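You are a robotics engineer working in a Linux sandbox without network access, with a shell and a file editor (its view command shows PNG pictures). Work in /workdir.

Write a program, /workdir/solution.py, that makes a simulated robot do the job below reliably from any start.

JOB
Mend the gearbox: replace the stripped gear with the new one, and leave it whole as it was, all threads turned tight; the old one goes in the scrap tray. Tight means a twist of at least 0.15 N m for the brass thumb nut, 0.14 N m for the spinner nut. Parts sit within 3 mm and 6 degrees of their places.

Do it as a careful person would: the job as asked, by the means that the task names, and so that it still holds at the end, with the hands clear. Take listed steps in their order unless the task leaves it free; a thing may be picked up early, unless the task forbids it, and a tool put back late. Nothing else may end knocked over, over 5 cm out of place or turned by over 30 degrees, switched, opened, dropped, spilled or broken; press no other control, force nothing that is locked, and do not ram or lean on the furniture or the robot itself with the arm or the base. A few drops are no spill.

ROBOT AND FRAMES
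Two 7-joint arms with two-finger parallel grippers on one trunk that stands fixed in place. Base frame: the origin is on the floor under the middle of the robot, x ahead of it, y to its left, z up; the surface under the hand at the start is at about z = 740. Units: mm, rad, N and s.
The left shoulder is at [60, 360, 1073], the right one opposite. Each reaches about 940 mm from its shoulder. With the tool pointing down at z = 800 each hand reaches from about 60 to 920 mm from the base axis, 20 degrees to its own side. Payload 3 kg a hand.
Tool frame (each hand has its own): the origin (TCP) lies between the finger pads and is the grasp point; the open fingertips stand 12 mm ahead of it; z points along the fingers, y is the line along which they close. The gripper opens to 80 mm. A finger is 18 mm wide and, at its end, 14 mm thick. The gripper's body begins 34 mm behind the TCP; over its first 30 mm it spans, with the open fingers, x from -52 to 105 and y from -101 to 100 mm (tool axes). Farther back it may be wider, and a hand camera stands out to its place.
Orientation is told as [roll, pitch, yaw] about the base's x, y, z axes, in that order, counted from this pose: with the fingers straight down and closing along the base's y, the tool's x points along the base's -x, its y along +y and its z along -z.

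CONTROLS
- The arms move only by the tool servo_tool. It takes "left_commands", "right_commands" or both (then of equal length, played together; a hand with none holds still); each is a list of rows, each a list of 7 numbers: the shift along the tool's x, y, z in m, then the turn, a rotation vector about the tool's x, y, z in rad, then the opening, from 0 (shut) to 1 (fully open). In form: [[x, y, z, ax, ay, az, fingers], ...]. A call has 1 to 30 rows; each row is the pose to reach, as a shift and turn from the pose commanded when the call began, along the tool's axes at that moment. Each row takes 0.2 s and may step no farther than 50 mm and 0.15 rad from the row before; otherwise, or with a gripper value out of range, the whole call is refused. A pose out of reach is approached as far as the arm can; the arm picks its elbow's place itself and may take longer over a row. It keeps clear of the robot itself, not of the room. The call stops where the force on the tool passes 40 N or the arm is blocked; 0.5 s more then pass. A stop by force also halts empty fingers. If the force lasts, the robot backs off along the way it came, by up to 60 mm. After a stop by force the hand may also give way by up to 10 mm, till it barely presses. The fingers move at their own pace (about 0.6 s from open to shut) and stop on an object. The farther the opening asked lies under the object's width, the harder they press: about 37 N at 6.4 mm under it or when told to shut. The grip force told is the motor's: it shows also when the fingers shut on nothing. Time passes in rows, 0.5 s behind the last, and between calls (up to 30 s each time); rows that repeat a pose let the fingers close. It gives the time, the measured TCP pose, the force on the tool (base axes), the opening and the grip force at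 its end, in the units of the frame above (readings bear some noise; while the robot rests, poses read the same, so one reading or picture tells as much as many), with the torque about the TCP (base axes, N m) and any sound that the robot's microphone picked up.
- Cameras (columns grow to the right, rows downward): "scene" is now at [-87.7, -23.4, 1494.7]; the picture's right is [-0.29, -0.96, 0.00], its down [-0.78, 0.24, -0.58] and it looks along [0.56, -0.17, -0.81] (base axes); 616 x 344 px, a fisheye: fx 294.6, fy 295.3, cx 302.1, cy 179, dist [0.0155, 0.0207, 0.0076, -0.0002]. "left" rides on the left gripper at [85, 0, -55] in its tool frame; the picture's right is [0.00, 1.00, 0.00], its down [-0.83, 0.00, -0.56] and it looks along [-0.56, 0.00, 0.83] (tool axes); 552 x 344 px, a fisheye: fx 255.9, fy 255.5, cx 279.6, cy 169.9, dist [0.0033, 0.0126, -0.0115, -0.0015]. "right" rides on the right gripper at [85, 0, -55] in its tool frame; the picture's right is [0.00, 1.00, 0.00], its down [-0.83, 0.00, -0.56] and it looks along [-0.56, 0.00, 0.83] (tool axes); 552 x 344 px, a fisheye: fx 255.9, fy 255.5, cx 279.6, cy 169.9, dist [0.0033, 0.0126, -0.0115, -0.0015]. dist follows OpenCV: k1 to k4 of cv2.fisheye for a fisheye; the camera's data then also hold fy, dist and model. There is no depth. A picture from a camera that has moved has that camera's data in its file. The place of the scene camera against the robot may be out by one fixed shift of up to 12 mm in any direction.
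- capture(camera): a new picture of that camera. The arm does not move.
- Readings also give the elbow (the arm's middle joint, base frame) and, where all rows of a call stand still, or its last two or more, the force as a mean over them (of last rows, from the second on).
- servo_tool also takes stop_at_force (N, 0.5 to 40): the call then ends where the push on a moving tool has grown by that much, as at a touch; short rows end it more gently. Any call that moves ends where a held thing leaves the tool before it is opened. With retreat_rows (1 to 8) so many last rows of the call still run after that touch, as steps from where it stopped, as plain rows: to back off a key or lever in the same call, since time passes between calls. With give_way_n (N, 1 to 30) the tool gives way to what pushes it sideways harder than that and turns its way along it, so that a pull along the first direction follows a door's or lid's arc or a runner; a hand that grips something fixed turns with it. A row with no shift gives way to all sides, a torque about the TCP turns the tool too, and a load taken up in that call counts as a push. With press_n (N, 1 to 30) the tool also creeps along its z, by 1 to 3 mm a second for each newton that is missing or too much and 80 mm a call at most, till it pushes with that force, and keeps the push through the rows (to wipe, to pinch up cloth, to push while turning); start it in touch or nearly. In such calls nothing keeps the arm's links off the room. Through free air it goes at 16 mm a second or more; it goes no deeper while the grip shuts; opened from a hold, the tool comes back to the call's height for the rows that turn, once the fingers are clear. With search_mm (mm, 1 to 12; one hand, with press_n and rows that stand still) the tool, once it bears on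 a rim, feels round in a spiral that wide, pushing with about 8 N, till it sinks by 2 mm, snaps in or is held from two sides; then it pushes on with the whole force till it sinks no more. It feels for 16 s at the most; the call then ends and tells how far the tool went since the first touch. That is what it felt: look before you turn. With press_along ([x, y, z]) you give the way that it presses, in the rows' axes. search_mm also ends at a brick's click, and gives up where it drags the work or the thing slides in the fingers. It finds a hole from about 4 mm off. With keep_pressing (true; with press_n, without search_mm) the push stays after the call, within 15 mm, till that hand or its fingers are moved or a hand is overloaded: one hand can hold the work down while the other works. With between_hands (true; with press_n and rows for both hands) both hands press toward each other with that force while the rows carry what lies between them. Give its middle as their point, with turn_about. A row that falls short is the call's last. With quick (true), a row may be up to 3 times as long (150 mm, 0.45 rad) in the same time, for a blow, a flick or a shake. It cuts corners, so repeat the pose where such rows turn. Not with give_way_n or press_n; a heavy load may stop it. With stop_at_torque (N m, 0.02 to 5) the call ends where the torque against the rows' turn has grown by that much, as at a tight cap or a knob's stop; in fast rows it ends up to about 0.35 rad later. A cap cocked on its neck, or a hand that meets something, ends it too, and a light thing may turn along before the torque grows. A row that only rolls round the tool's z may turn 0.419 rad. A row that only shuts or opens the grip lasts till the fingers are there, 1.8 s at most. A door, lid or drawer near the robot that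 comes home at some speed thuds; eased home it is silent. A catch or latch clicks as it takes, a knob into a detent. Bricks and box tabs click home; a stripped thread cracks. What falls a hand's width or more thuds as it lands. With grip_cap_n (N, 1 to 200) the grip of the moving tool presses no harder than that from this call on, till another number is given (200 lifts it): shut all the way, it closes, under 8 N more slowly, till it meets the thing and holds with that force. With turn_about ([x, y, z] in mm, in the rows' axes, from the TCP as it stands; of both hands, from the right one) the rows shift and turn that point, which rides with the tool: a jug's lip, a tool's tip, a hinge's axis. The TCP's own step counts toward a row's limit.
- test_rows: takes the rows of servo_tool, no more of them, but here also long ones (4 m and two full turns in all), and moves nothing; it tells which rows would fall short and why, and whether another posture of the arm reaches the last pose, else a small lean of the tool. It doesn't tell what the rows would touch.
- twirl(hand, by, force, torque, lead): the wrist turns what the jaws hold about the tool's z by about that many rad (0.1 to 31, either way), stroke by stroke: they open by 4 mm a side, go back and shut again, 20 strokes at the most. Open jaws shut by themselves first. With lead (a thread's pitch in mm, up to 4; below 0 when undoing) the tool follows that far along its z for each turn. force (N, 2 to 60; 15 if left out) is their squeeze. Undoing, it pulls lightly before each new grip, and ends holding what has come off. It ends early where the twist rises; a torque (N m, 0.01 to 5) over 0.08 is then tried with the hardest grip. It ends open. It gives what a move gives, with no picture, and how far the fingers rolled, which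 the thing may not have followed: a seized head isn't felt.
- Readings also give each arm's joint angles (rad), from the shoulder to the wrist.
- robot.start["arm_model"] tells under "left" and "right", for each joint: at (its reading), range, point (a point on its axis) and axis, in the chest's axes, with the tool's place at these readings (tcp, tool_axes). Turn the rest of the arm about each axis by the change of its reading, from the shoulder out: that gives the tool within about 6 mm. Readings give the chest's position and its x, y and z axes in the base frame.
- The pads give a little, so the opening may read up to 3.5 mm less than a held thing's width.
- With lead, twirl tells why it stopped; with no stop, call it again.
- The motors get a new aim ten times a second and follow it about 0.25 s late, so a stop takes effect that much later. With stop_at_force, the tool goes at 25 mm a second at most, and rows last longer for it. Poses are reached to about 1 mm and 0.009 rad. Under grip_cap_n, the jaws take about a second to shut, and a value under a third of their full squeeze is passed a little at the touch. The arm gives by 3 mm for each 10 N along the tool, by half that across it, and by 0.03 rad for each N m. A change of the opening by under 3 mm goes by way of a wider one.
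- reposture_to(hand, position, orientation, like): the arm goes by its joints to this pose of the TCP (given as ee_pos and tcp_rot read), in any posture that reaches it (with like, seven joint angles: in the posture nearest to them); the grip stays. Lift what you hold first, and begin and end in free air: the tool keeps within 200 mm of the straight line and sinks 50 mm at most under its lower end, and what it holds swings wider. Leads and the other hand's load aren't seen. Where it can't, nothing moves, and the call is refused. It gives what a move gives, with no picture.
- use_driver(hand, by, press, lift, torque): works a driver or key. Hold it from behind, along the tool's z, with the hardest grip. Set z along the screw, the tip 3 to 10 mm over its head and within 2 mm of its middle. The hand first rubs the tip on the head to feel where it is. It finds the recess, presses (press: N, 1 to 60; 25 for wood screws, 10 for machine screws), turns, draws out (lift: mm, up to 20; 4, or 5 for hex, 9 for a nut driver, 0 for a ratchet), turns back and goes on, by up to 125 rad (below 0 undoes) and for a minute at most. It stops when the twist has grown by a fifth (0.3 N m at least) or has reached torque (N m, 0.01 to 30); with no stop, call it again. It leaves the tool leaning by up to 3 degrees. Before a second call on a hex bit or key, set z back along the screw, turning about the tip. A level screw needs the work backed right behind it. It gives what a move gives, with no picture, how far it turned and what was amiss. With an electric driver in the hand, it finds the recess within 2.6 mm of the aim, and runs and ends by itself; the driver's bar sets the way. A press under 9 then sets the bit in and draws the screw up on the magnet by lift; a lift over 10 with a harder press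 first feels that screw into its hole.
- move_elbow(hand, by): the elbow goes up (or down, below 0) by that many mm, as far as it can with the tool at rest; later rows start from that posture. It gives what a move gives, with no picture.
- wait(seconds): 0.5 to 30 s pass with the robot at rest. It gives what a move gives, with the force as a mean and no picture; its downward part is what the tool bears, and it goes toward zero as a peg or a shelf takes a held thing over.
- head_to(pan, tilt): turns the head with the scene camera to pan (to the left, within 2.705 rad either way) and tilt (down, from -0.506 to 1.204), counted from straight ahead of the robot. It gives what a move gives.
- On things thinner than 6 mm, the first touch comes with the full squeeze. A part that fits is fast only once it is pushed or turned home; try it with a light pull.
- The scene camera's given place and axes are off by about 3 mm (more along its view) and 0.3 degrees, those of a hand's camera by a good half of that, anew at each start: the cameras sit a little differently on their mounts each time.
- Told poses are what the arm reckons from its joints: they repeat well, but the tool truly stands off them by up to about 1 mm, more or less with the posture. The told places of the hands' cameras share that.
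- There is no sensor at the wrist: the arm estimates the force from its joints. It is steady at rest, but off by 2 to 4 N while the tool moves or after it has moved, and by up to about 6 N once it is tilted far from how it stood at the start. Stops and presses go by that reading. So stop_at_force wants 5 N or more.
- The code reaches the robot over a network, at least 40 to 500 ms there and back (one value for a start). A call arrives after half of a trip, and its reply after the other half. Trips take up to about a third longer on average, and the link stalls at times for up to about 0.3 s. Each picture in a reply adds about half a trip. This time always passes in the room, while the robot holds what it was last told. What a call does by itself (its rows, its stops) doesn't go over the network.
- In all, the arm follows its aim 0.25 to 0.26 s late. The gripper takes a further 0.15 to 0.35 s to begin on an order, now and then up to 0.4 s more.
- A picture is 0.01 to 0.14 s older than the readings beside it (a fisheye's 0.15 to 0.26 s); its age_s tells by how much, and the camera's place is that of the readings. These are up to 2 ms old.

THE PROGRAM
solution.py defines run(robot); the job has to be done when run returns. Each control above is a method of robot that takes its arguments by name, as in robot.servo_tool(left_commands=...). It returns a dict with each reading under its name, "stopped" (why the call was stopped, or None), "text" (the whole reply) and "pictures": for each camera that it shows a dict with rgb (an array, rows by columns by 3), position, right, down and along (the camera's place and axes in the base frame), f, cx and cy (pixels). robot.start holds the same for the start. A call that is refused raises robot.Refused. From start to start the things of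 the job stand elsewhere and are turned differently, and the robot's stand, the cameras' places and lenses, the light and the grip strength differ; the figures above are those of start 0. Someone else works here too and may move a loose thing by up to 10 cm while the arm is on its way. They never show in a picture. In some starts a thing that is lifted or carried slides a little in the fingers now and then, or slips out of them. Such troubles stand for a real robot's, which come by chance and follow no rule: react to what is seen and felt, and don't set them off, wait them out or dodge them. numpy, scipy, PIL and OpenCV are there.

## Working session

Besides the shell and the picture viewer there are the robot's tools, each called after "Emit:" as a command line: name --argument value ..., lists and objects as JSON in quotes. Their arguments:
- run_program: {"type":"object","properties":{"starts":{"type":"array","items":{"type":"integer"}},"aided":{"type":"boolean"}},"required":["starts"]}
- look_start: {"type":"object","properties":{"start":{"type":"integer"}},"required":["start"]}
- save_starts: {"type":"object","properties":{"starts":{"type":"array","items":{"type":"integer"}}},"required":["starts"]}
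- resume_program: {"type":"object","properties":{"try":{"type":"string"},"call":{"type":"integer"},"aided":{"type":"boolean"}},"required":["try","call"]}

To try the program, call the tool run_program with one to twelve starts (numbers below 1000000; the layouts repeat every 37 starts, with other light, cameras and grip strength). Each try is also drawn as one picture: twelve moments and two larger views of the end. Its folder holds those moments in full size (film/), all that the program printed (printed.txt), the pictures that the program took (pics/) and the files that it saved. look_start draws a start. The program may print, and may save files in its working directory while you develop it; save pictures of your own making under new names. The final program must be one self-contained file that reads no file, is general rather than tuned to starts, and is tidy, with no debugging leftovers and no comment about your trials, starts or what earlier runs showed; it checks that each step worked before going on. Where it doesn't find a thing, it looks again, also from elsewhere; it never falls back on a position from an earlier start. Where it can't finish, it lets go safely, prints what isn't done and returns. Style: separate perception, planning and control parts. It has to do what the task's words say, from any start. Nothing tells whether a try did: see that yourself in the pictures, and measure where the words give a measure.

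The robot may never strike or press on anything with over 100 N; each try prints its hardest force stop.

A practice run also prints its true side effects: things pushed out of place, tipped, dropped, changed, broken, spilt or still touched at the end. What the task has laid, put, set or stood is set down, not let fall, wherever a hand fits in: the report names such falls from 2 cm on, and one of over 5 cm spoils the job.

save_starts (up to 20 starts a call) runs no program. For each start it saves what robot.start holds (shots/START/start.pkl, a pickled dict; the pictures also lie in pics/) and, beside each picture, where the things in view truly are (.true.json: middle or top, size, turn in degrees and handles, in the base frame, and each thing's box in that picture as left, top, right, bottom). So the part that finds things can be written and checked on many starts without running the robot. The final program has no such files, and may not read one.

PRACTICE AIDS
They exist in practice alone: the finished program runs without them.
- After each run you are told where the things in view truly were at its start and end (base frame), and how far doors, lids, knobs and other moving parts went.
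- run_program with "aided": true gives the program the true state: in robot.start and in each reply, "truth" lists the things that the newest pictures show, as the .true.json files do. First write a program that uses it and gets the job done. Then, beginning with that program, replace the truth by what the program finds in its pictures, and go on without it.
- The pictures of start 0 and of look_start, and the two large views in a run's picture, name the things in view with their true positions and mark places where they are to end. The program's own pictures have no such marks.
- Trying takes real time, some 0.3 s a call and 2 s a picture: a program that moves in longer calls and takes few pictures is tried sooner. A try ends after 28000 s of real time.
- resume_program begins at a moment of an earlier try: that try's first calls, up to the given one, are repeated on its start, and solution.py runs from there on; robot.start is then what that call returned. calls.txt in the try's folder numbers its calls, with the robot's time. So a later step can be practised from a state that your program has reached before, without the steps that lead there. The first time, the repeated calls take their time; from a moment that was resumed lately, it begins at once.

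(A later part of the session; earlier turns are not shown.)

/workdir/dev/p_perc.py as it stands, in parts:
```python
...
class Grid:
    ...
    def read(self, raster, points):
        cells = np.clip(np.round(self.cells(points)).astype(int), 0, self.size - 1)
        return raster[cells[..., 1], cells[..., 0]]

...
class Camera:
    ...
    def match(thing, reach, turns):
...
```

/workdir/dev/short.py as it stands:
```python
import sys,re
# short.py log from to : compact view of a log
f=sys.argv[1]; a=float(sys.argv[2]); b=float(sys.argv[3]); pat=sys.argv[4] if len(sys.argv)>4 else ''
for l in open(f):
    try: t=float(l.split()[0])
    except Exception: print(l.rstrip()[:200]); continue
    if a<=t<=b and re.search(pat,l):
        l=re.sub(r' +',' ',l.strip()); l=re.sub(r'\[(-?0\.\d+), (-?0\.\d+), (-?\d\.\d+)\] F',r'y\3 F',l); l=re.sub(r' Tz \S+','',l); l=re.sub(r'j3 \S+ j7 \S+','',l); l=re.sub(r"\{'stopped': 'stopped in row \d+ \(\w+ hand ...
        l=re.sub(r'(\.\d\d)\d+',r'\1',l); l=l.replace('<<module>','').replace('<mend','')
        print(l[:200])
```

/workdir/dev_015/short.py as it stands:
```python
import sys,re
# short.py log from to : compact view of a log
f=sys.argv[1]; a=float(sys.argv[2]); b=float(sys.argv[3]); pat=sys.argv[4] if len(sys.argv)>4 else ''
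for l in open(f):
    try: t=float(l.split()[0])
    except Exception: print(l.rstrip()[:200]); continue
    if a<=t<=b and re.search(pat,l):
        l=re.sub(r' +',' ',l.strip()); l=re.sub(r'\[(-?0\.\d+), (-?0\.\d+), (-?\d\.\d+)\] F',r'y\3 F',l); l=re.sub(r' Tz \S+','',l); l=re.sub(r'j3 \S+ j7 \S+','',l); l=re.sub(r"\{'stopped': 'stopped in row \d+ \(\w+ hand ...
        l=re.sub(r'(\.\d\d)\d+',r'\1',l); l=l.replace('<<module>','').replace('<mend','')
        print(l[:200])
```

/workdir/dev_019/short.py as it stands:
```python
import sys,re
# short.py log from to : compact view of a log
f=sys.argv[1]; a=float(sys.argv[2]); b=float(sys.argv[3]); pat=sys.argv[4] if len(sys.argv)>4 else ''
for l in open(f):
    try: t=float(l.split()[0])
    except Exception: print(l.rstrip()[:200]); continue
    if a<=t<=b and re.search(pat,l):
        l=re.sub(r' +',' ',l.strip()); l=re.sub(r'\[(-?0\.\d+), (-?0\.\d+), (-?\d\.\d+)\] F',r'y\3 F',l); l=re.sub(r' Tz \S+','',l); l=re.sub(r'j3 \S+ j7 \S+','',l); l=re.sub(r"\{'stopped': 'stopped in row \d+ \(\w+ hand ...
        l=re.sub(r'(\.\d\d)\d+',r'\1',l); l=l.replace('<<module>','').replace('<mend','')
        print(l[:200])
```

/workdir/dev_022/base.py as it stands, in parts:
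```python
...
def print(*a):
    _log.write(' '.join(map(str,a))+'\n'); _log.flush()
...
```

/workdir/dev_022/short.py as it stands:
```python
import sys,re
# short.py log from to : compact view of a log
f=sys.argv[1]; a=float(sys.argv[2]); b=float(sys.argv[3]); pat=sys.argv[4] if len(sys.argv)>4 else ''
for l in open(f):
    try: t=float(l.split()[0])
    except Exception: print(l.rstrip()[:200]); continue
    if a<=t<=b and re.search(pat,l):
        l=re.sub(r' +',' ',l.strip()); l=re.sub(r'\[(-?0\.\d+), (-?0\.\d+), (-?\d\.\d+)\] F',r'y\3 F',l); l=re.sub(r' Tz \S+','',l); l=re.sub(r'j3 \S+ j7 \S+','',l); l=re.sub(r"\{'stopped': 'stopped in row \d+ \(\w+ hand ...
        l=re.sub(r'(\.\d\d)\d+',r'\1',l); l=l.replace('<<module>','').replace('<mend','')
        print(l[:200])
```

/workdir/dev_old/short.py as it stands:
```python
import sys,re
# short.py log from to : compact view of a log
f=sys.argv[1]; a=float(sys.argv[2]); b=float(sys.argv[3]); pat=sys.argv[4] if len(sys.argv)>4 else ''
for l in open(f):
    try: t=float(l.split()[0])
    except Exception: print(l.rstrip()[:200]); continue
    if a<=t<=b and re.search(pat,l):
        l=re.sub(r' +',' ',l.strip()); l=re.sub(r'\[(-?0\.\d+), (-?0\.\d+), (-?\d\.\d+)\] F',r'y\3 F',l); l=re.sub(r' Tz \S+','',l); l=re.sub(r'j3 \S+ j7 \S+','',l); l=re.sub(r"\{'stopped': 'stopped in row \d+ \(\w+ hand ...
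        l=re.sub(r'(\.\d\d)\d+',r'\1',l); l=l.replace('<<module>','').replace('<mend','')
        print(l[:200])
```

View /workdir/runs/023_start5/film.png

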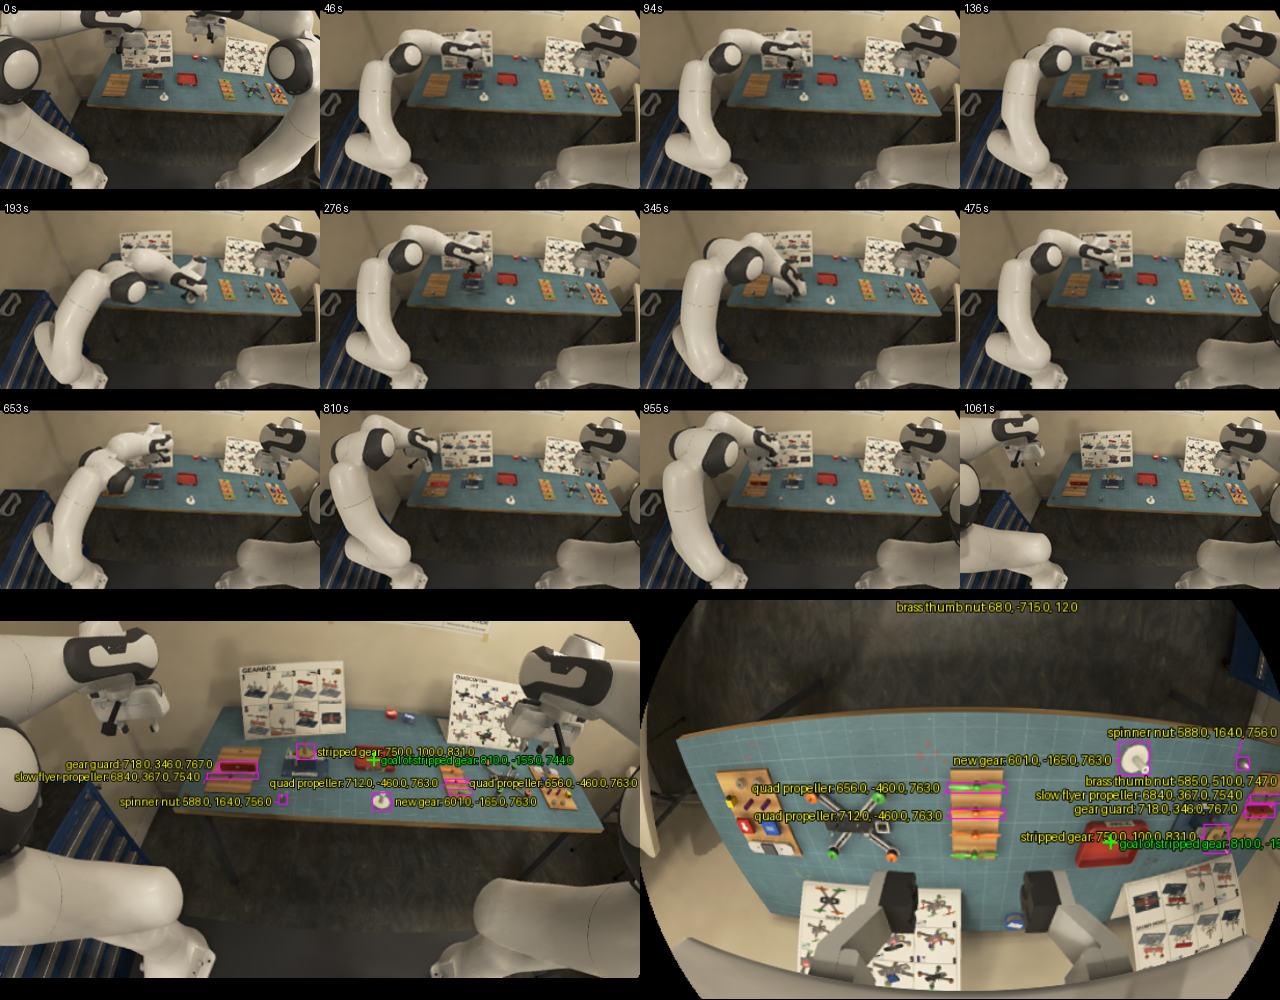

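```bash
cd /workdir && grep -n MISHAP runs/023_start5/log.txt | cut -c1-140 | head; python3 dev/short.py runs/023_start5/log.txt 100 200 | cut -c1-210 | grep -v 'capture\|travel<examine' | tail -32
```

```text
53:  129.1 MISHAP the propeller has left the fingers
62:  140.3 MISHAP the fingers did not close on the propeller
274:  613.4 MISHAP the second thumb nut has left the fingers
283:  628.0 MISHAP the fingers did not close on the second thumb nut
345:  752.8 MISHAP the guard has left the fingers
372:  793.8 MISHAP the fingers did not close on the guard
374:  795.5 MISHAP the left hand was stopped: it fell short
402:  840.4 MISHAP the fingers did not close on the guard
404:  842.0 MISHAP the left hand was stopped: it fell short
432:  883.9 MISHAP the fingers did not close on the guard
130.6 #52 travel<close_on<detach l [614.6 97.1 928.1] y-1.58 F [-0.4, 0.8, -1.2] w 31.8 g0 
132.2 #53 travel<close_on<detach l [749.7 100.2 928.4] y-1.56 F [-3.5, 0.1, 0.8] w 31.8 g0 
133.4 #54 travel<close_on<detach l [750.1 99.7 895.2] y-1.57 F [-2.1, -0.7, 0.9] w 31.8 g0 
135.3 #55 feel_down<close_on<detach l [750. 99.8 869.2] y-1.57 F [-1.3, -0.5, 2.5] w 31.8 g0 
136.4 #56 feel_down<close_on<detach l [750.1 99.7 866.9] y-1.57 F [-1.6, -0.4, 2.0] w 31.8 g0 
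137.6 #57 grip<close_on<detach l [750.1 99.7 866.8] y-1.56 F [-0.7, -0.4, 1.8] w 5.5 g39  {gear gua [ -0.1 0.3 -40.8] y-90 t0} {stripped [ -0.1 0.3 -35.8] y-90 t0}
138.9 #58 grip<close_on<detach l [750.1 99.7 866.8] y-1.56 F [-2.1, 0.7, 2.8] w 5.5 g39  {gear gua [ -0.1 0.3 -40.8] y-90 t0} {stripped [ -0.1 0.3 -35.8] y-90 t0}
140.3 #59 release<grip<close_on l [750.1 99.7 866.8] y-1.56 F [-1.0, 0.1, 1.2] w 31.8 g0 
140.3 MISHAP the fingers did not close on the propeller
141.6 #60 travel<locate<get_at l [749.4 99.8 927.4] y-1.56 F [-1.6, 0.4, -1.8] w 31.8 g0 
143.7 #61 travel<locate<get_at l [615.1 96.9 927.9] y-1.58 F [-0.3, -1.4, -0.5] w 79.9 g0 
165.6 EXAMINE propeller [666.4 101.3 747. ] True [668.14 98.78 740. ] yaw -89 lean 0 slope 0 TRUE ([668.0, 99.0, 745.0], 'yaw', -90.0, 'tilt', 0)
168.6 #74 travel<locate<get_at l [727.3 84.8 927.5] y2.88 F [-0.5, -0.5, -1.3] w 79.9 g0 
173.6 #75 travel<locate<get_at l [619.2 11.3 927.5] y-0.54 F [-0.4, 0.5, -0.6] w 79.9 g0 
173.6 GETAT new gear [617.37 12.11 740. ] lean 0 side 1 pitch 0 turn 0
174.9 #77 travel<pick_up<take l [634.6 1.3 928.2] y-0.56 F [-2.0, 0.9, 1.1] w 79.9 g0 
176.1 #78 travel<pick_up<take l [634.1 1. 877.5] y-0.56 F [-0.6, 0.1, 0.3] w 79.9 g0 
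178.0 #80 pick_up<take<make_room l [616.5 12.5 878.4] y-0.56 F [-0.2, 0.3, -0.9] w 30.0 g0 
179.3 #81 pick_up<take<make_room l [616.1 12.5 820.5] y-0.56 F [-2.7, 0.6, 0.2] w 30.0 g0 
181.7 #82 feel_down<pick_up<take l [616.9 12.1 780.7] y-0.56 F [0.0, -1.2, 1.4] w 30.0 g0 
182.8 #83 feel_down<pick_up<take l [616.8 12.1 777.5] y-0.56 F [-0.4, -0.1, 0.1] w 30.0 g0 
184.0 #84 grip<pick_up<take l [616.8 12. 777.4] y-0.56 F [-0.4, 0.1, 0.2] w 15.5 g39  {new gear [ 1.2 0. -14.4] y-116 t0}
185.7 #85 travel<free_place<make_room l [616.9 12.5 927.3] y-0.56 F [-2.2, -1.1, -0.7] w 15.5 g39  {new gear [ 1.1 0.5 -14.3] y-116 t0}
187.5 #86 travel<free_place<make_room l [ 601.8 -165. 928.4] y-0.76 F [-1.6, 1.5, -0.5] w 15.5 g40  {new gear [ 1.2 0. -14.4] y-128 t0}
190.1 #88 carry<hover<set_down l [ 599.9 -165.6 826.5] y-0.76 F [-0.1, 0.0, -1.0] w 15.5 g39  {new gear [ 1.1 -0.4 -14.5] y-128 t1}
192.5 #89 feel_down<lower<set_down l [ 600. -165.3 789.4] y-0.76 F [-1.4, 0.8, 0.4] w 15.5 g39  {new gear [ 1. -0.7 -14.4] y-128 t1}
194.7 #90 feel_down<lower<set_down l [ 600.5 -165.8 777.9] y-0.76 F [-0.2, 0.1, -0.6] w 15.5 g40  {new gear [ 0.5 -0.2 -14.9] y-128 t0} STOP the force on the tool changed 
195.5 #91 feel_down<lower<set_down l [ 600.4 -165. 777.6] y-0.76 F [-0.8, -0.5, 2.3] w 15.5 g39  {new gear [ 0.6 0. -14.6] y-128 t0}
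196.3 #92 feel_down<lower<set_down l [ 600.4 -165. 777.6] y-0.77 F [-0.4, -0.3, 0.2] w 15.5 g39  {new gear [ 0.6 0. -14.6] y-128 t0}
197.6 #93 release<lower<set_down l [ 600.4 -164.9 777.5] y-0.77 F [-0.8, 0.2, -0.2] w 30.3 g0 
197.6 DRAG-ROOM made for propeller
199.6 #94 travel<locate<get_at l [ 600. -165.3 927.7] y-0.77 F [-1.7, 0.1, 0.8] w 30.3 g0 
```

```bash
cd /workdir && python3 dev/short.py runs/023_start5/log.txt 560 632 | cut -c1-210 | grep -v 'capture\|travel<examine' | tail -28; python3 - <<'E'
import json
for l in open('/workdir/runs/023_start5/meta.jsonl'):
    m=json.loads(l)
    if 600<m['time']<740:
        print(m['time'], [(t['centre'],t['tilt']) for t in m['truth'] if 'thumb' in t['name']])
E
```

```text
564.1 #245 grip<unscrew<detach l [749.9 43.4 846.2] y2.85 F [-2.8, -0.4, -0.8] w 21.8 g39  {nut [ 0.1 0.6 -7.2] y-36 t0}
567.2 #246 unscrew<detach<take l [750.1 43.6 846.8] y1.07 F [-0.5, -4.1, -5.1] w 21.5 g39  {nut [-0.1 0.4 -7.8] y-137 t0}
572.6 #247 grip<unscrew<detach l [750.2 43.3 846.9] y2.85 F [-1.2, 0.7, -1.9] w 21.8 g39  {nut [-0.2 0.7 -7.9] y-137 t0}
575.7 #248 unscrew<detach<take l [750. 43.2 847.2] y1.07 F [-0.1, -2.3, -5.8] w 21.8 g39  {nut [ 0. 0.8 -7.2] y121 t0}
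580.9 #249 grip<unscrew<detach l [749.7 43.5 847. ] y2.85 F [-1.7, 0.0, -0.5] w 21.5 g39  {nut [ 0.3 0.5 -7. ] y121 t0}
584.0 #250 unscrew<detach<take l [750.2 43.9 847.8] y1.08 F [-0.7, -2.7, -2.9] w 21.5 g39  {nut [-0.2 0.1 -7.8] y19 t0}
588.6 #251 grip<unscrew<detach l [750.1 43.6 847.7] y2.85 F [-2.4, -1.4, -1.1] w 21.8 g38  {nut [-0.1 0.4 -7.7] y19 t0}
591.6 #252 unscrew<detach<take l [749.9 43.5 848.3] y1.07 F [-0.9, -0.6, -5.5] w 21.8 g39  {nut [ 0.1 0.5 -7.3] y-83 t0}
596.7 #253 grip<unscrew<detach l [749.5 43.5 848.4] y2.85 F [-4.3, 1.1, -0.1] w 21.8 g39  {nut [ 0.5 0.5 -7.4] y-83 t0}
599.7 #254 unscrew<detach<take l [750.3 44. 848.9] y1.07 F [-0.5, -1.2, -6.4] w 21.8 g39  {nut [-0.3 0. -6.9] y175 t0}
604.6 #255 grip<unscrew<detach l [749.6 43.6 849.3] y2.85 F [-2.0, -1.2, -1.4] w 21.5 g39  {nut [ 0.4 0.4 -7.3] y175 t0}
607.6 #256 unscrew<detach<take l [750.4 44.5 851.7] y1.07 F [-1.3, 1.2, -2.9] w 21.5 g39  {nut [-0.4 -0.5 -7.7] y73 t0}
610.3 #257 carry<hover<lay_on l [615. 97.6 810.5] y1.00 F [-0.8, 0.7, -0.8] w 0.0 g30  STOP the held thing left the tool; 
611.9 #258 check_load<carry<hover l [614.8 97.1 810.6] y1.0 F [-1.1, 0.7, 0.1] w 0.0 g31  {'heard': 'thud, thud'}
613.4 #259 release<check_load<carry l [614.8 97.1 810.6] y1.0 F [-1.3, 0.7, 0.0] w 37.0 g0 
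613.4 MISHAP the second thumb nut has left the fingers
614.8 #260 travel<close_on<unscrew l [614.2 97.2 928.1] y1.0 F [-1.9, -0.6, 0.4] w 37.0 g0 
619.9 #261 travel<close_on<unscrew l [750.5 44.7 928.6] y-1.85 F [-1.0, 0.7, -1.0] w 37.0 g0 
621.2 #262 travel<close_on<unscrew l [749.3 43.5 873.4] y-1.85 F [-1.0, 1.7, -0.9] w 37.0 g0 
623.0 #263 feel_down<close_on<unscrew l [750.1 43.4 848.2] y-1.85 F [-1.3, 0.9, -1.1] w 37.0 g0 
624.0 #264 feel_down<close_on<unscrew l [749.8 43.5 845.4] y-1.85 F [-1.0, 0.8, -1.5] w 37.0 g0 
625.5 #265 grip<close_on<unscrew l [750. 43.5 845.3] y-1.85 F [0.2, 0.0, -1.7] w 4.4 g39 
626.7 #266 grip<close_on<unscrew l [750. 43.5 845.3] y-1.85 F [0.5, 0.2, -1.6] w 4.4 g39 
628.0 #267 release<grip<close_on l [750. 43.5 845.2] y-1.85 F [-0.8, 0.7, -1.5] w 37.4 g0 
628.0 MISHAP the fingers did not close on the second thumb nut
629.4 #268 travel<locate<get_at l [749.9 43.5 928.6] y-1.85 F [-2.8, 1.5, -0.5] w 37.4 g0 
632.4 [([626.0, 426.0, 756.0], 0), ([68.0, -715.0, 12.0], 90)]
634.8 [([626.0, 426.0, 756.0], 0), ([68.0, -715.0, 12.0], 90)]
638.7 [([626.0, 426.0, 756.0], 0), ([68.0, -715.0, 12.0], 90)]
642.4 [([626.0, 426.0, 756.0], 0), ([68.0, -715.0, 12.0], 90)]
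652.9 [([626.0, 426.0, 756.0], 0), ([68.0, -715.0, 12.0], 90)]
659.1 [([626.0, 426.0, 756.0], 0), ([68.0, -715.0, 12.0], 90)]
665.4 [([626.0, 426.0, 756.0], 0), ([68.0, -715.0, 12.0], 90)]
673.0 [([626.0, 426.0, 756.0], 0), ([68.0, -715.0, 12.0], 90)]
676.8 [([626.0, 426.0, 756.0], 0), ([68.0, -715.0, 12.0], 90)]
682.9 [([626.0, 426.0, 756.0], 0), ([68.0, -715.0, 12.0], 90)]
686.6 [([626.0, 426.0, 756.0], 0), ([68.0, -715.0, 12.0], 90)]
693.2 [([626.0, 426.0, 756.0], 0), ([68.0, -715.0, 12.0], 90)]
696.9 [([626.0, 426.0, 756.0], 0), ([68.0, -715.0, 12.0], 90)]
704.4 [([626.0, 426.0, 756.0], 0), ([68.0, -715.0, 12.0], 90)]
713.3 [([626.0, 426.0, 756.0], 0), ([68.0, -715.0, 12.0], 90)]
720.7 [([626.0, 426.0, 756.0], 0), ([68.0, -715.0, 12.0], 90)]
728.1 [([626.0, 426.0, 756.0], 0), ([68.0, -715.0, 12.0], 90)]
```

```bash
cd /workdir && cat > dev/falls.py <<'E'
import json,glob,re,sys,numpy as np
KEY={'first':'thumb','second':'thumb','spinner':'spinner','new':'new gear','stripped':'stripped','guard':'guard','propeller':'slow flyer'}
rows=[]
for d in sorted(glob.glob('/workdir/runs/0*_start*')):
    try: L=open(d+'/log.txt').read().split('\n'); M=[json.loads(l) for l in open(d+'/meta.jsonl')]
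    except Exception: continue
    inj=None
    for i,l in enumerate(L):
        m=re.match(r'\s*([\d.]+) INJECT (\w+)[^\[]*\[([^\]]*)\]',l)
        if m: inj=(float(m[1]),[float(v) for v in m[3].split()])
        m=re.match(r'\s*([\d.]+) MISHAP the (\w+).* has left',l)
        if not m: continue
        t=float(m[1]); key=KEY[m[2]]
        if key in('guard','slow flyer'): continue
        real=not(inj and t-inj[0]<20)
        p=None
        for k in range(i-1,max(i-6,0),-1):
            mm=re.search(r' [lr] \[([^\]]*)\]',L[k])
            if mm: p=[float(v) for v in mm[1].split()]; break
        if not real: p=inj[1]
        before=[x for x in M if x['time']<t and 'truth' in x]
        prev=[np.array(q['centre']) for x in before[-3:] for q in x['truth'] if key in q['name'] and 'centre' in q]
        for x in [x for x in M if x['time']>t and 'truth' in x][:6]:
            c=[q for q in x['truth'] if key in q['name'] and 'centre' in q]
            if key=='thumb': c=[q for q in c if not any(np.linalg.norm(q['centre']-z)<3 for z in prev) and not (q['tilt']==0 and abs(q['centre'][2]-756)<1.5 and q['centre'][1]>p[1]+60) and not(q['tilt']==0 and 836<q['centre'][2]<839)]
            if c:
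                q=min(c,key=lambda q:np.linalg.norm(np.array(q['centre'][:2])-p[:2]))
                rows.append((key,d[-11:],'real' if real else 'inj',np.round(p),np.round(np.array(q['centre'])-[p[0],p[1],0]),q['tilt'])); break
for k in ('thumb','spinner','new gear','stripped'):
    R=sorted([r for r in rows if r[0]==k],key=lambda r:r[3][2])
    print(k,len(R))
    for r in R: print('  ',*r[1:])
E
python3 dev/falls.py
```

```text
thumb 4
   /023_start5 real [615.  97. 811.] [-547. -812.   12.] 90
   /023_start3 real [616.  98. 813.] [-20.  -1. 747.] 0
   /023_start3 real [616.  96. 821.] [ 56.  26. 747.] 0
   /023_start6 real [624. 356. 928.] [  2. -11. 756.] 0
spinner 0
new gear 0
stripped 0
```

```bash
cd /workdir && cat > dev/falls.py <<'E'
import json,glob,re,sys,numpy as np
KEY={'first':'thumb','second':'thumb','spinner':'spinner','new':'new gear','stripped':'stripped','guard':'guard','propeller':'slow flyer','nut':'thumb','thumb':'thumb','gear':'guard','propelle':'slow flyer'}
rows=[]
for d in sorted(glob.glob('/workdir/runs/0*_start*')):
    try: L=open(d+'/log.txt').read().split('\n'); M=[json.loads(l) for l in open(d+'/meta.jsonl')]
    except Exception: continue
    for i,l in enumerate(L):
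        m=re.match(r'\s*([\d.]+) INJECT (\w+)[^\[]*\[([^\]]*)\]',l); real=False
        if m: t,key,p=float(m[1]),KEY[m[2]],[float(v) for v in m[3].split()]
        elif 'left the tool' in l:
            mm=re.match(r'\s*([\d.]+) .*? [lr] \[([^\]]*)\]',l)
            if not mm: continue
            t,p,real,key=float(mm[1]),[float(v) for v in mm[2].split()],True,None
            for k in range(i-1,max(i-8,0),-1):
                n=re.findall(r'\{(\w+)[^\[\}]*\[([^\]]*)\]',L[k])
                if n:
                    key=KEY.get(min(n,key=lambda a:np.linalg.norm([float(v) for v in a[1].split()]))[0]); break
        else: continue
        if key in('guard','slow flyer',None): continue
        before=[x for x in M if x['time']<t and 'truth' in x]
        for x in [x for x in M if x['time']>t and 'truth' in x][:6]:
            c=[q for q in x['truth'] if key in q['name'] and 'centre' in q]
            if key=='thumb':
                if len(c)<2: continue
                c2=[q for q in c if not (q['tilt']==0 and abs(q['centre'][2]-756)<1.5) and not(q['tilt']==0 and 836<q['centre'][2]<839)]
                c=c2 or c
            if c:
                q=min(c,key=lambda q:np.linalg.norm(np.array(q['centre'][:2])-p[:2]))
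                rows.append((key,d.split('/')[-1],'real' if real else 'inj',np.round(p).astype(int),np.round(np.array(q['centre'])-[p[0],p[1],0]).astype(int),q['tilt'])); break
for k in ('thumb','spinner','new gear','stripped'):
    R=[r for r in rows if r[0]==k]
    print(k,len(R),'floor',sum(r[4][2]<700 for r in R), 'real', sum(r[2]=='real' for r in R))
    for r in sorted(R,key=lambda r:-np.hypot(*r[4][:2]))[:14]: print('  ',*r[1:])
    print('   dists',sorted(int(np.hypot(*r[4][:2])) for r in R))
E
python3 dev/falls.py
```

```text
thumb 62 floor 1 real 13
   023_start5 real [615  98 810] [-547 -813   12] 90
   020_start19 inj [750  43 859] [-124  259  799] 0
   015_start23 real [696 480 928] [  62 -137  747] 0
   019_start3 inj [750 156 859] [-138  -43  747] 0
   018_start26 real [663 150 806] [  4 127 747] 0
   018_start5 real [620 219 802] [  -5 -122  747] 0
   019_start16 inj [625 426 771] [  -2 -119  795] 0
   020_start22 real [576 331 803] [-16 -83 747] 180
   023_start3 real [616  96 820] [ 55  26 747] 0
   019_start3 inj [623 369 804] [-53  -5 747] 180
   018_start13 real [664 102 804] [-42 -28 747] 180
   019_start1 inj [701 500 803] [-49 -12 756] 180
   020_start3 inj [624 426 804] [ -3 -32 756] 180
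   019_start16 inj [622 277 804] [ -1 -32 747] 180
   dists [0, 0, 0, 1, 1, 1, 1, 1, 1, 1, 1, 1, 1, 1, 1, 2, 2, 2, 3, 3, 3, 3, 4, 5, 6, 7, 8, 8, 8, 8, 9, 9, 9, 10, 10, 11, 11, 11, 13, 14, 14, 16, 16, 17, 17, 20, 22, 25, 32, 32, 50, 50, 53, 60, 84, 119, 122, 127, 144, 150, 287, 979]
spinner 28 floor 0 real 3
   019_start0 inj [611  98 807] [ 58  59 751] 115
   020_start0 inj [612  96 830] [  2  65 751] 115
   019_start1 inj [618 367 802] [  9 -29 751] 115
   020_start10 inj [627 485 802] [ -1 -14 765] 0
   019_start10 inj [695 250 897] [-11  -1 756] 0
   019_start1 inj [598 335 803] [  4   7 756] 0
   019_start9 inj [615 127 802] [  0  -7 756] 0
   020_start19 inj [613  98 806] [  4  -3 756] 0
   019_start11 inj [624 465 768] [  4   1 765] 0
   020_start10 inj [629 514 803] [  0   3 765] 0
   020_start11 inj [626 465 783] [  0  -3 765] 0
   020_start11 real [626 465 794] [  0  -3 765] 0
   019_start14 real [625 416 795] [  2   0 765] 0
   020_start10 inj [686 455 826] [  2   0 765] 0
   dists [0, 0, 0, 0, 0, 1, 1, 1, 1, 1, 1, 1, 1, 1, 2, 2, 3, 3, 3, 4, 5, 7, 8, 11, 14, 30, 65, 82]
new gear 31 floor 0 real 7
   019_start7 inj [750 150 877] [ -91 -180  914] 1
   019_start7 inj [750 150 928] [ -91 -180  914] 1
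   019_start4 inj [750 200 895] [-135 -141  913] 0
   019_start15 inj [750 250 894] [-134 -131  914] 0
   020_start10 inj [750 250 922] [-151   35  912] 0
   020_start10 inj [750 250 882] [-150   35  914] 0
   020_start22 inj [750 250 915] [-150   20  913] 0
   019_start6 inj [750 150 920] [-150    0  913] 0
   020_start9 inj [750  99 905] [-135  -54  912] 0
   019_start1 inj [750 250 875] [ -79 -118  763] 0
   019_start1 real [712 207 930] [-41 -75 763] 0
   020_start9 inj [723  99 922] [-57  56 763] 0
   020_start3 real [613 100 826] [ 29  74 763] 0
   018_start23 real [714 199 852] [-56  -2 763] 0
   dists [0, 0, 0, 1, 1, 2, 2, 5, 7, 7, 8, 8, 11, 12, 20, 34, 37, 56, 79, 79, 85, 142, 145, 150, 151, 154, 155, 187, 195, 201, 201]
stripped 14 floor 0 real 4
   020_start10 inj [621 173 826] [ 46 -62 761] 117
   019_start16 inj [697  18 853] [-50 -36 761] 109
   019_start6 real [750 106 879] [  0  44 831] 0
   018_start43 real [621 137 827] [ 42  13 763] 0
   023_start13 real [800  57 872] [  0  43 831] 0
   019_start15 inj [696 249 922] [-36   4 763] 0
   019_start1 inj [614 277 827] [ -5   5 763] 0
   020_start16 inj [613 101 827] [ -2   5 763] 0
   020_start19 inj [613  98 827] [ -5  -2 763] 0
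   015_start40 real [615  75 816] [  0   0 763] 0
   019_start11 inj [750 200 868] [  0   0 831] 0
   019_start11 inj [614  60 827] [  0   0 763] 0
   019_start7 inj [750 150 885] [  0   0 831] 0
   020_start1 inj [599 300 803] [  0   0 763] 0
   dists [0, 0, 0, 0, 0, 5, 5, 7, 36, 43, 43, 44, 61, 77]
```

```bash
cd /workdir && python3 dev/short.py runs/023_start15/log.txt 1030 1200 | cut -c1-200 | tail; python3 - <<'E'
import json
M=[json.loads(l) for l in open('/workdir/runs/023_start15/meta.jsonl')]
T={}
for m in M:
    for t in m.get('truth',[]):
        T[(t['name'], 'centre' in t, round(t.get('centre',[0,0])[1]/200) if 'thumb' in t['name'] or 'quad' in t['name'] else 0)]=t
for k,t in T.items(): print(k[0], t.get('centre',t.get('top')), t.get('yaw'), t.get('tilt'))
E
cat /tmp/t4.py | head -40
```

```text
1031.9 #443 travel<examine<track_down l [744.6 403.1 927.8] y-2.95 F [-2.7, -0.7, 1.6] w 79.6 g0 
1033.5 #444 travel<examine<track_down l [745.1 403. 877.6] y-2.95 F [-2.4, -2.5, -0.3] w 79.6 g0 
1033.5 #445 capture left look<look<examine<track_down
1033.5 EXAMINE guard [682.35 391.26 747. ] True [668.3 393.38 745.5 ] yaw -91 lean 0 slope -5 astray TRUE ([668.0, 393.0, 750.0], 'yaw', 89.0, 'tilt', 5)
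1033.5 GETAT guard [668.3 393.38 745.5 ] lean 0 side 1 pitch -25 turn 0
1037.6 #446 travel<withdraw l [744.2 403.3 927.7] y-2.95 F [-1.8, -2.4, -2.0] w 79.6 g0 
1043.2 #447 travel<withdraw l [ 470.1 480.6 1128.6] y0.00 F [-2.5, 0.2, -0.3] w 79.6 g0 
new gear [657.0, -3.0, 763.0] 90.0 0
gear guard [668.0, 393.0, 750.0] 89.0 5
slow flyer propeller [690.0, 513.0, 754.0] -86.0 0
brass thumb nut [626.0, 454.0, 756.0] 27.0 0
brass thumb nut [750.0, 194.0, 837.0] -90.0 0
spinner nut [628.0, 514.0, 765.0] 15.0 0
stripped gear [750.0, 250.0, 831.0] -90.0 0
scrap tray [810.0, -5.0, 744.0] -90.0 None
quad propeller [656.0, -310.0, 763.0] -90.0 0
propeller board [740.0, -310.0, 752.0] -90.0 0
drive parts board [731.0, 515.0, 752.0] -90.0 0
leaflet [1018.0, 310.0, 873.0] -96.0 0
scrap tray [810.0, -5.0, 754.0] -90.0 0
brass thumb nut [625.0, 574.0, 756.0] 28.0 0
exec(open('/workdir/dev/tp.py').read())
from multiprocessing import Pool
cv2.setNumThreads(1)
L,R=Arm(1,(60,360,1073)),Arm(-1,(60,-360,1073))
class H:
    def __init__(s,arm,v): s.arm=arm; s.v=v
    def travel(s,*a): pass
    def look(s): return s.v
def f(i):
    V=[]; t0=time.time()
    for h in('left','right'):
        p=pic(f'shots/{i}/pics/000_{h}'); V.append(Camera(p,80).view(p,hiding(p,80)))
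    b=Bench([H(L,V[0]),H(R,V[1])]); b.survey(); things=b.things; ter=b.terrain; t1=time.time()
    holds=[Hold(a,p,backwards=k) for p in TILTS for k in (False,True) for a in (L,R)]
    nm=lambda h: None if h is None else ('L' if h.arm is L else 'R')+'%d'%round(np.degrees(h.pitch))+'c'*h.centred
    ok=[]; rows=[]
    for part in STRIP_ORDER:
        s=things.pop(part); s=replace(s,yaw=L.easy_yaw(s))
        slot=plan_slot(Hold(L),part,things[BOARD],ter()); ok.append('-' if slot is None else '%d'%(slot.pos[2]-740))
        p0=grip_pose(s,s.yaw+1.5*part.round); g=plan_grip(Hold(L),slot,ter())
        path=plan_carry(L,Load(s,p0),p0,g,things[STAND],ter()); rows.append((len(path),int(path[0].pos[2]-part.grip),int(path[-1].pos[2]-part.grip)))
        if i==0: print(part.name,[int(p.pos[2]-part.grip) for p in path])
        things[part]=slot
    t2=time.time()
    wanted=[h for h in holds if not h.backwards and plan_tray_place(h,OLD_GEAR,things[TRAY],ter(OLD_GEAR))]; t3=time.time()
    extra=[]
    if wanted and 'L0' not in map(nm,wanted):
        th=plan_free_place(OLD_GEAR,[Hold(L),Hold(L,centred=True),wanted[0]],things[STAND].pos,b.mat,ter()); extra.append(('oldvia',th.pos[:2]))
    things[OLD_GEAR]=plan_tray_place(wanted[0],OLD_GEAR,things[TRAY],ter(OLD_GEAR))
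    hold=plan_hold([Hold(L,centred=True)]+holds,things[NEW_GEAR],ter(NEW_GEAR))
    if nm(hold)!='L0c':
        th=plan_free_place(NEW_GEAR,[hold,Hold(L,centred=True)],things[NEW_GEAR].pos,b.mat,ter()); extra.append(('via',th.pos[:2]))
    t4=time.time()
    for part in STRIP_ORDER[::-1]:
        ok.append('+' if plan_grip(Hold(L,centred=part.round),things[part],ter(part)) else '-'); things[part]=seated(part,things[STAND])
    return f"{i} gb{things[STAND].pos[:2].round()} gear{things[NEW_GEAR].pos[:2].round()} {nm(hold)} tray{things[TRAY].pos[:2].round()} {[nm(h) for h in wanted][:2]} {extra} {' '.join(ok)} t {t1-t0:.1f} {t2-t1:.1f} {t3-t2:.1f} {t4-t3:.1f} leaf {b.leaflets.sum()}".replace('array','')
for r in Pool(2).map(f,range(27)): print(r)
```

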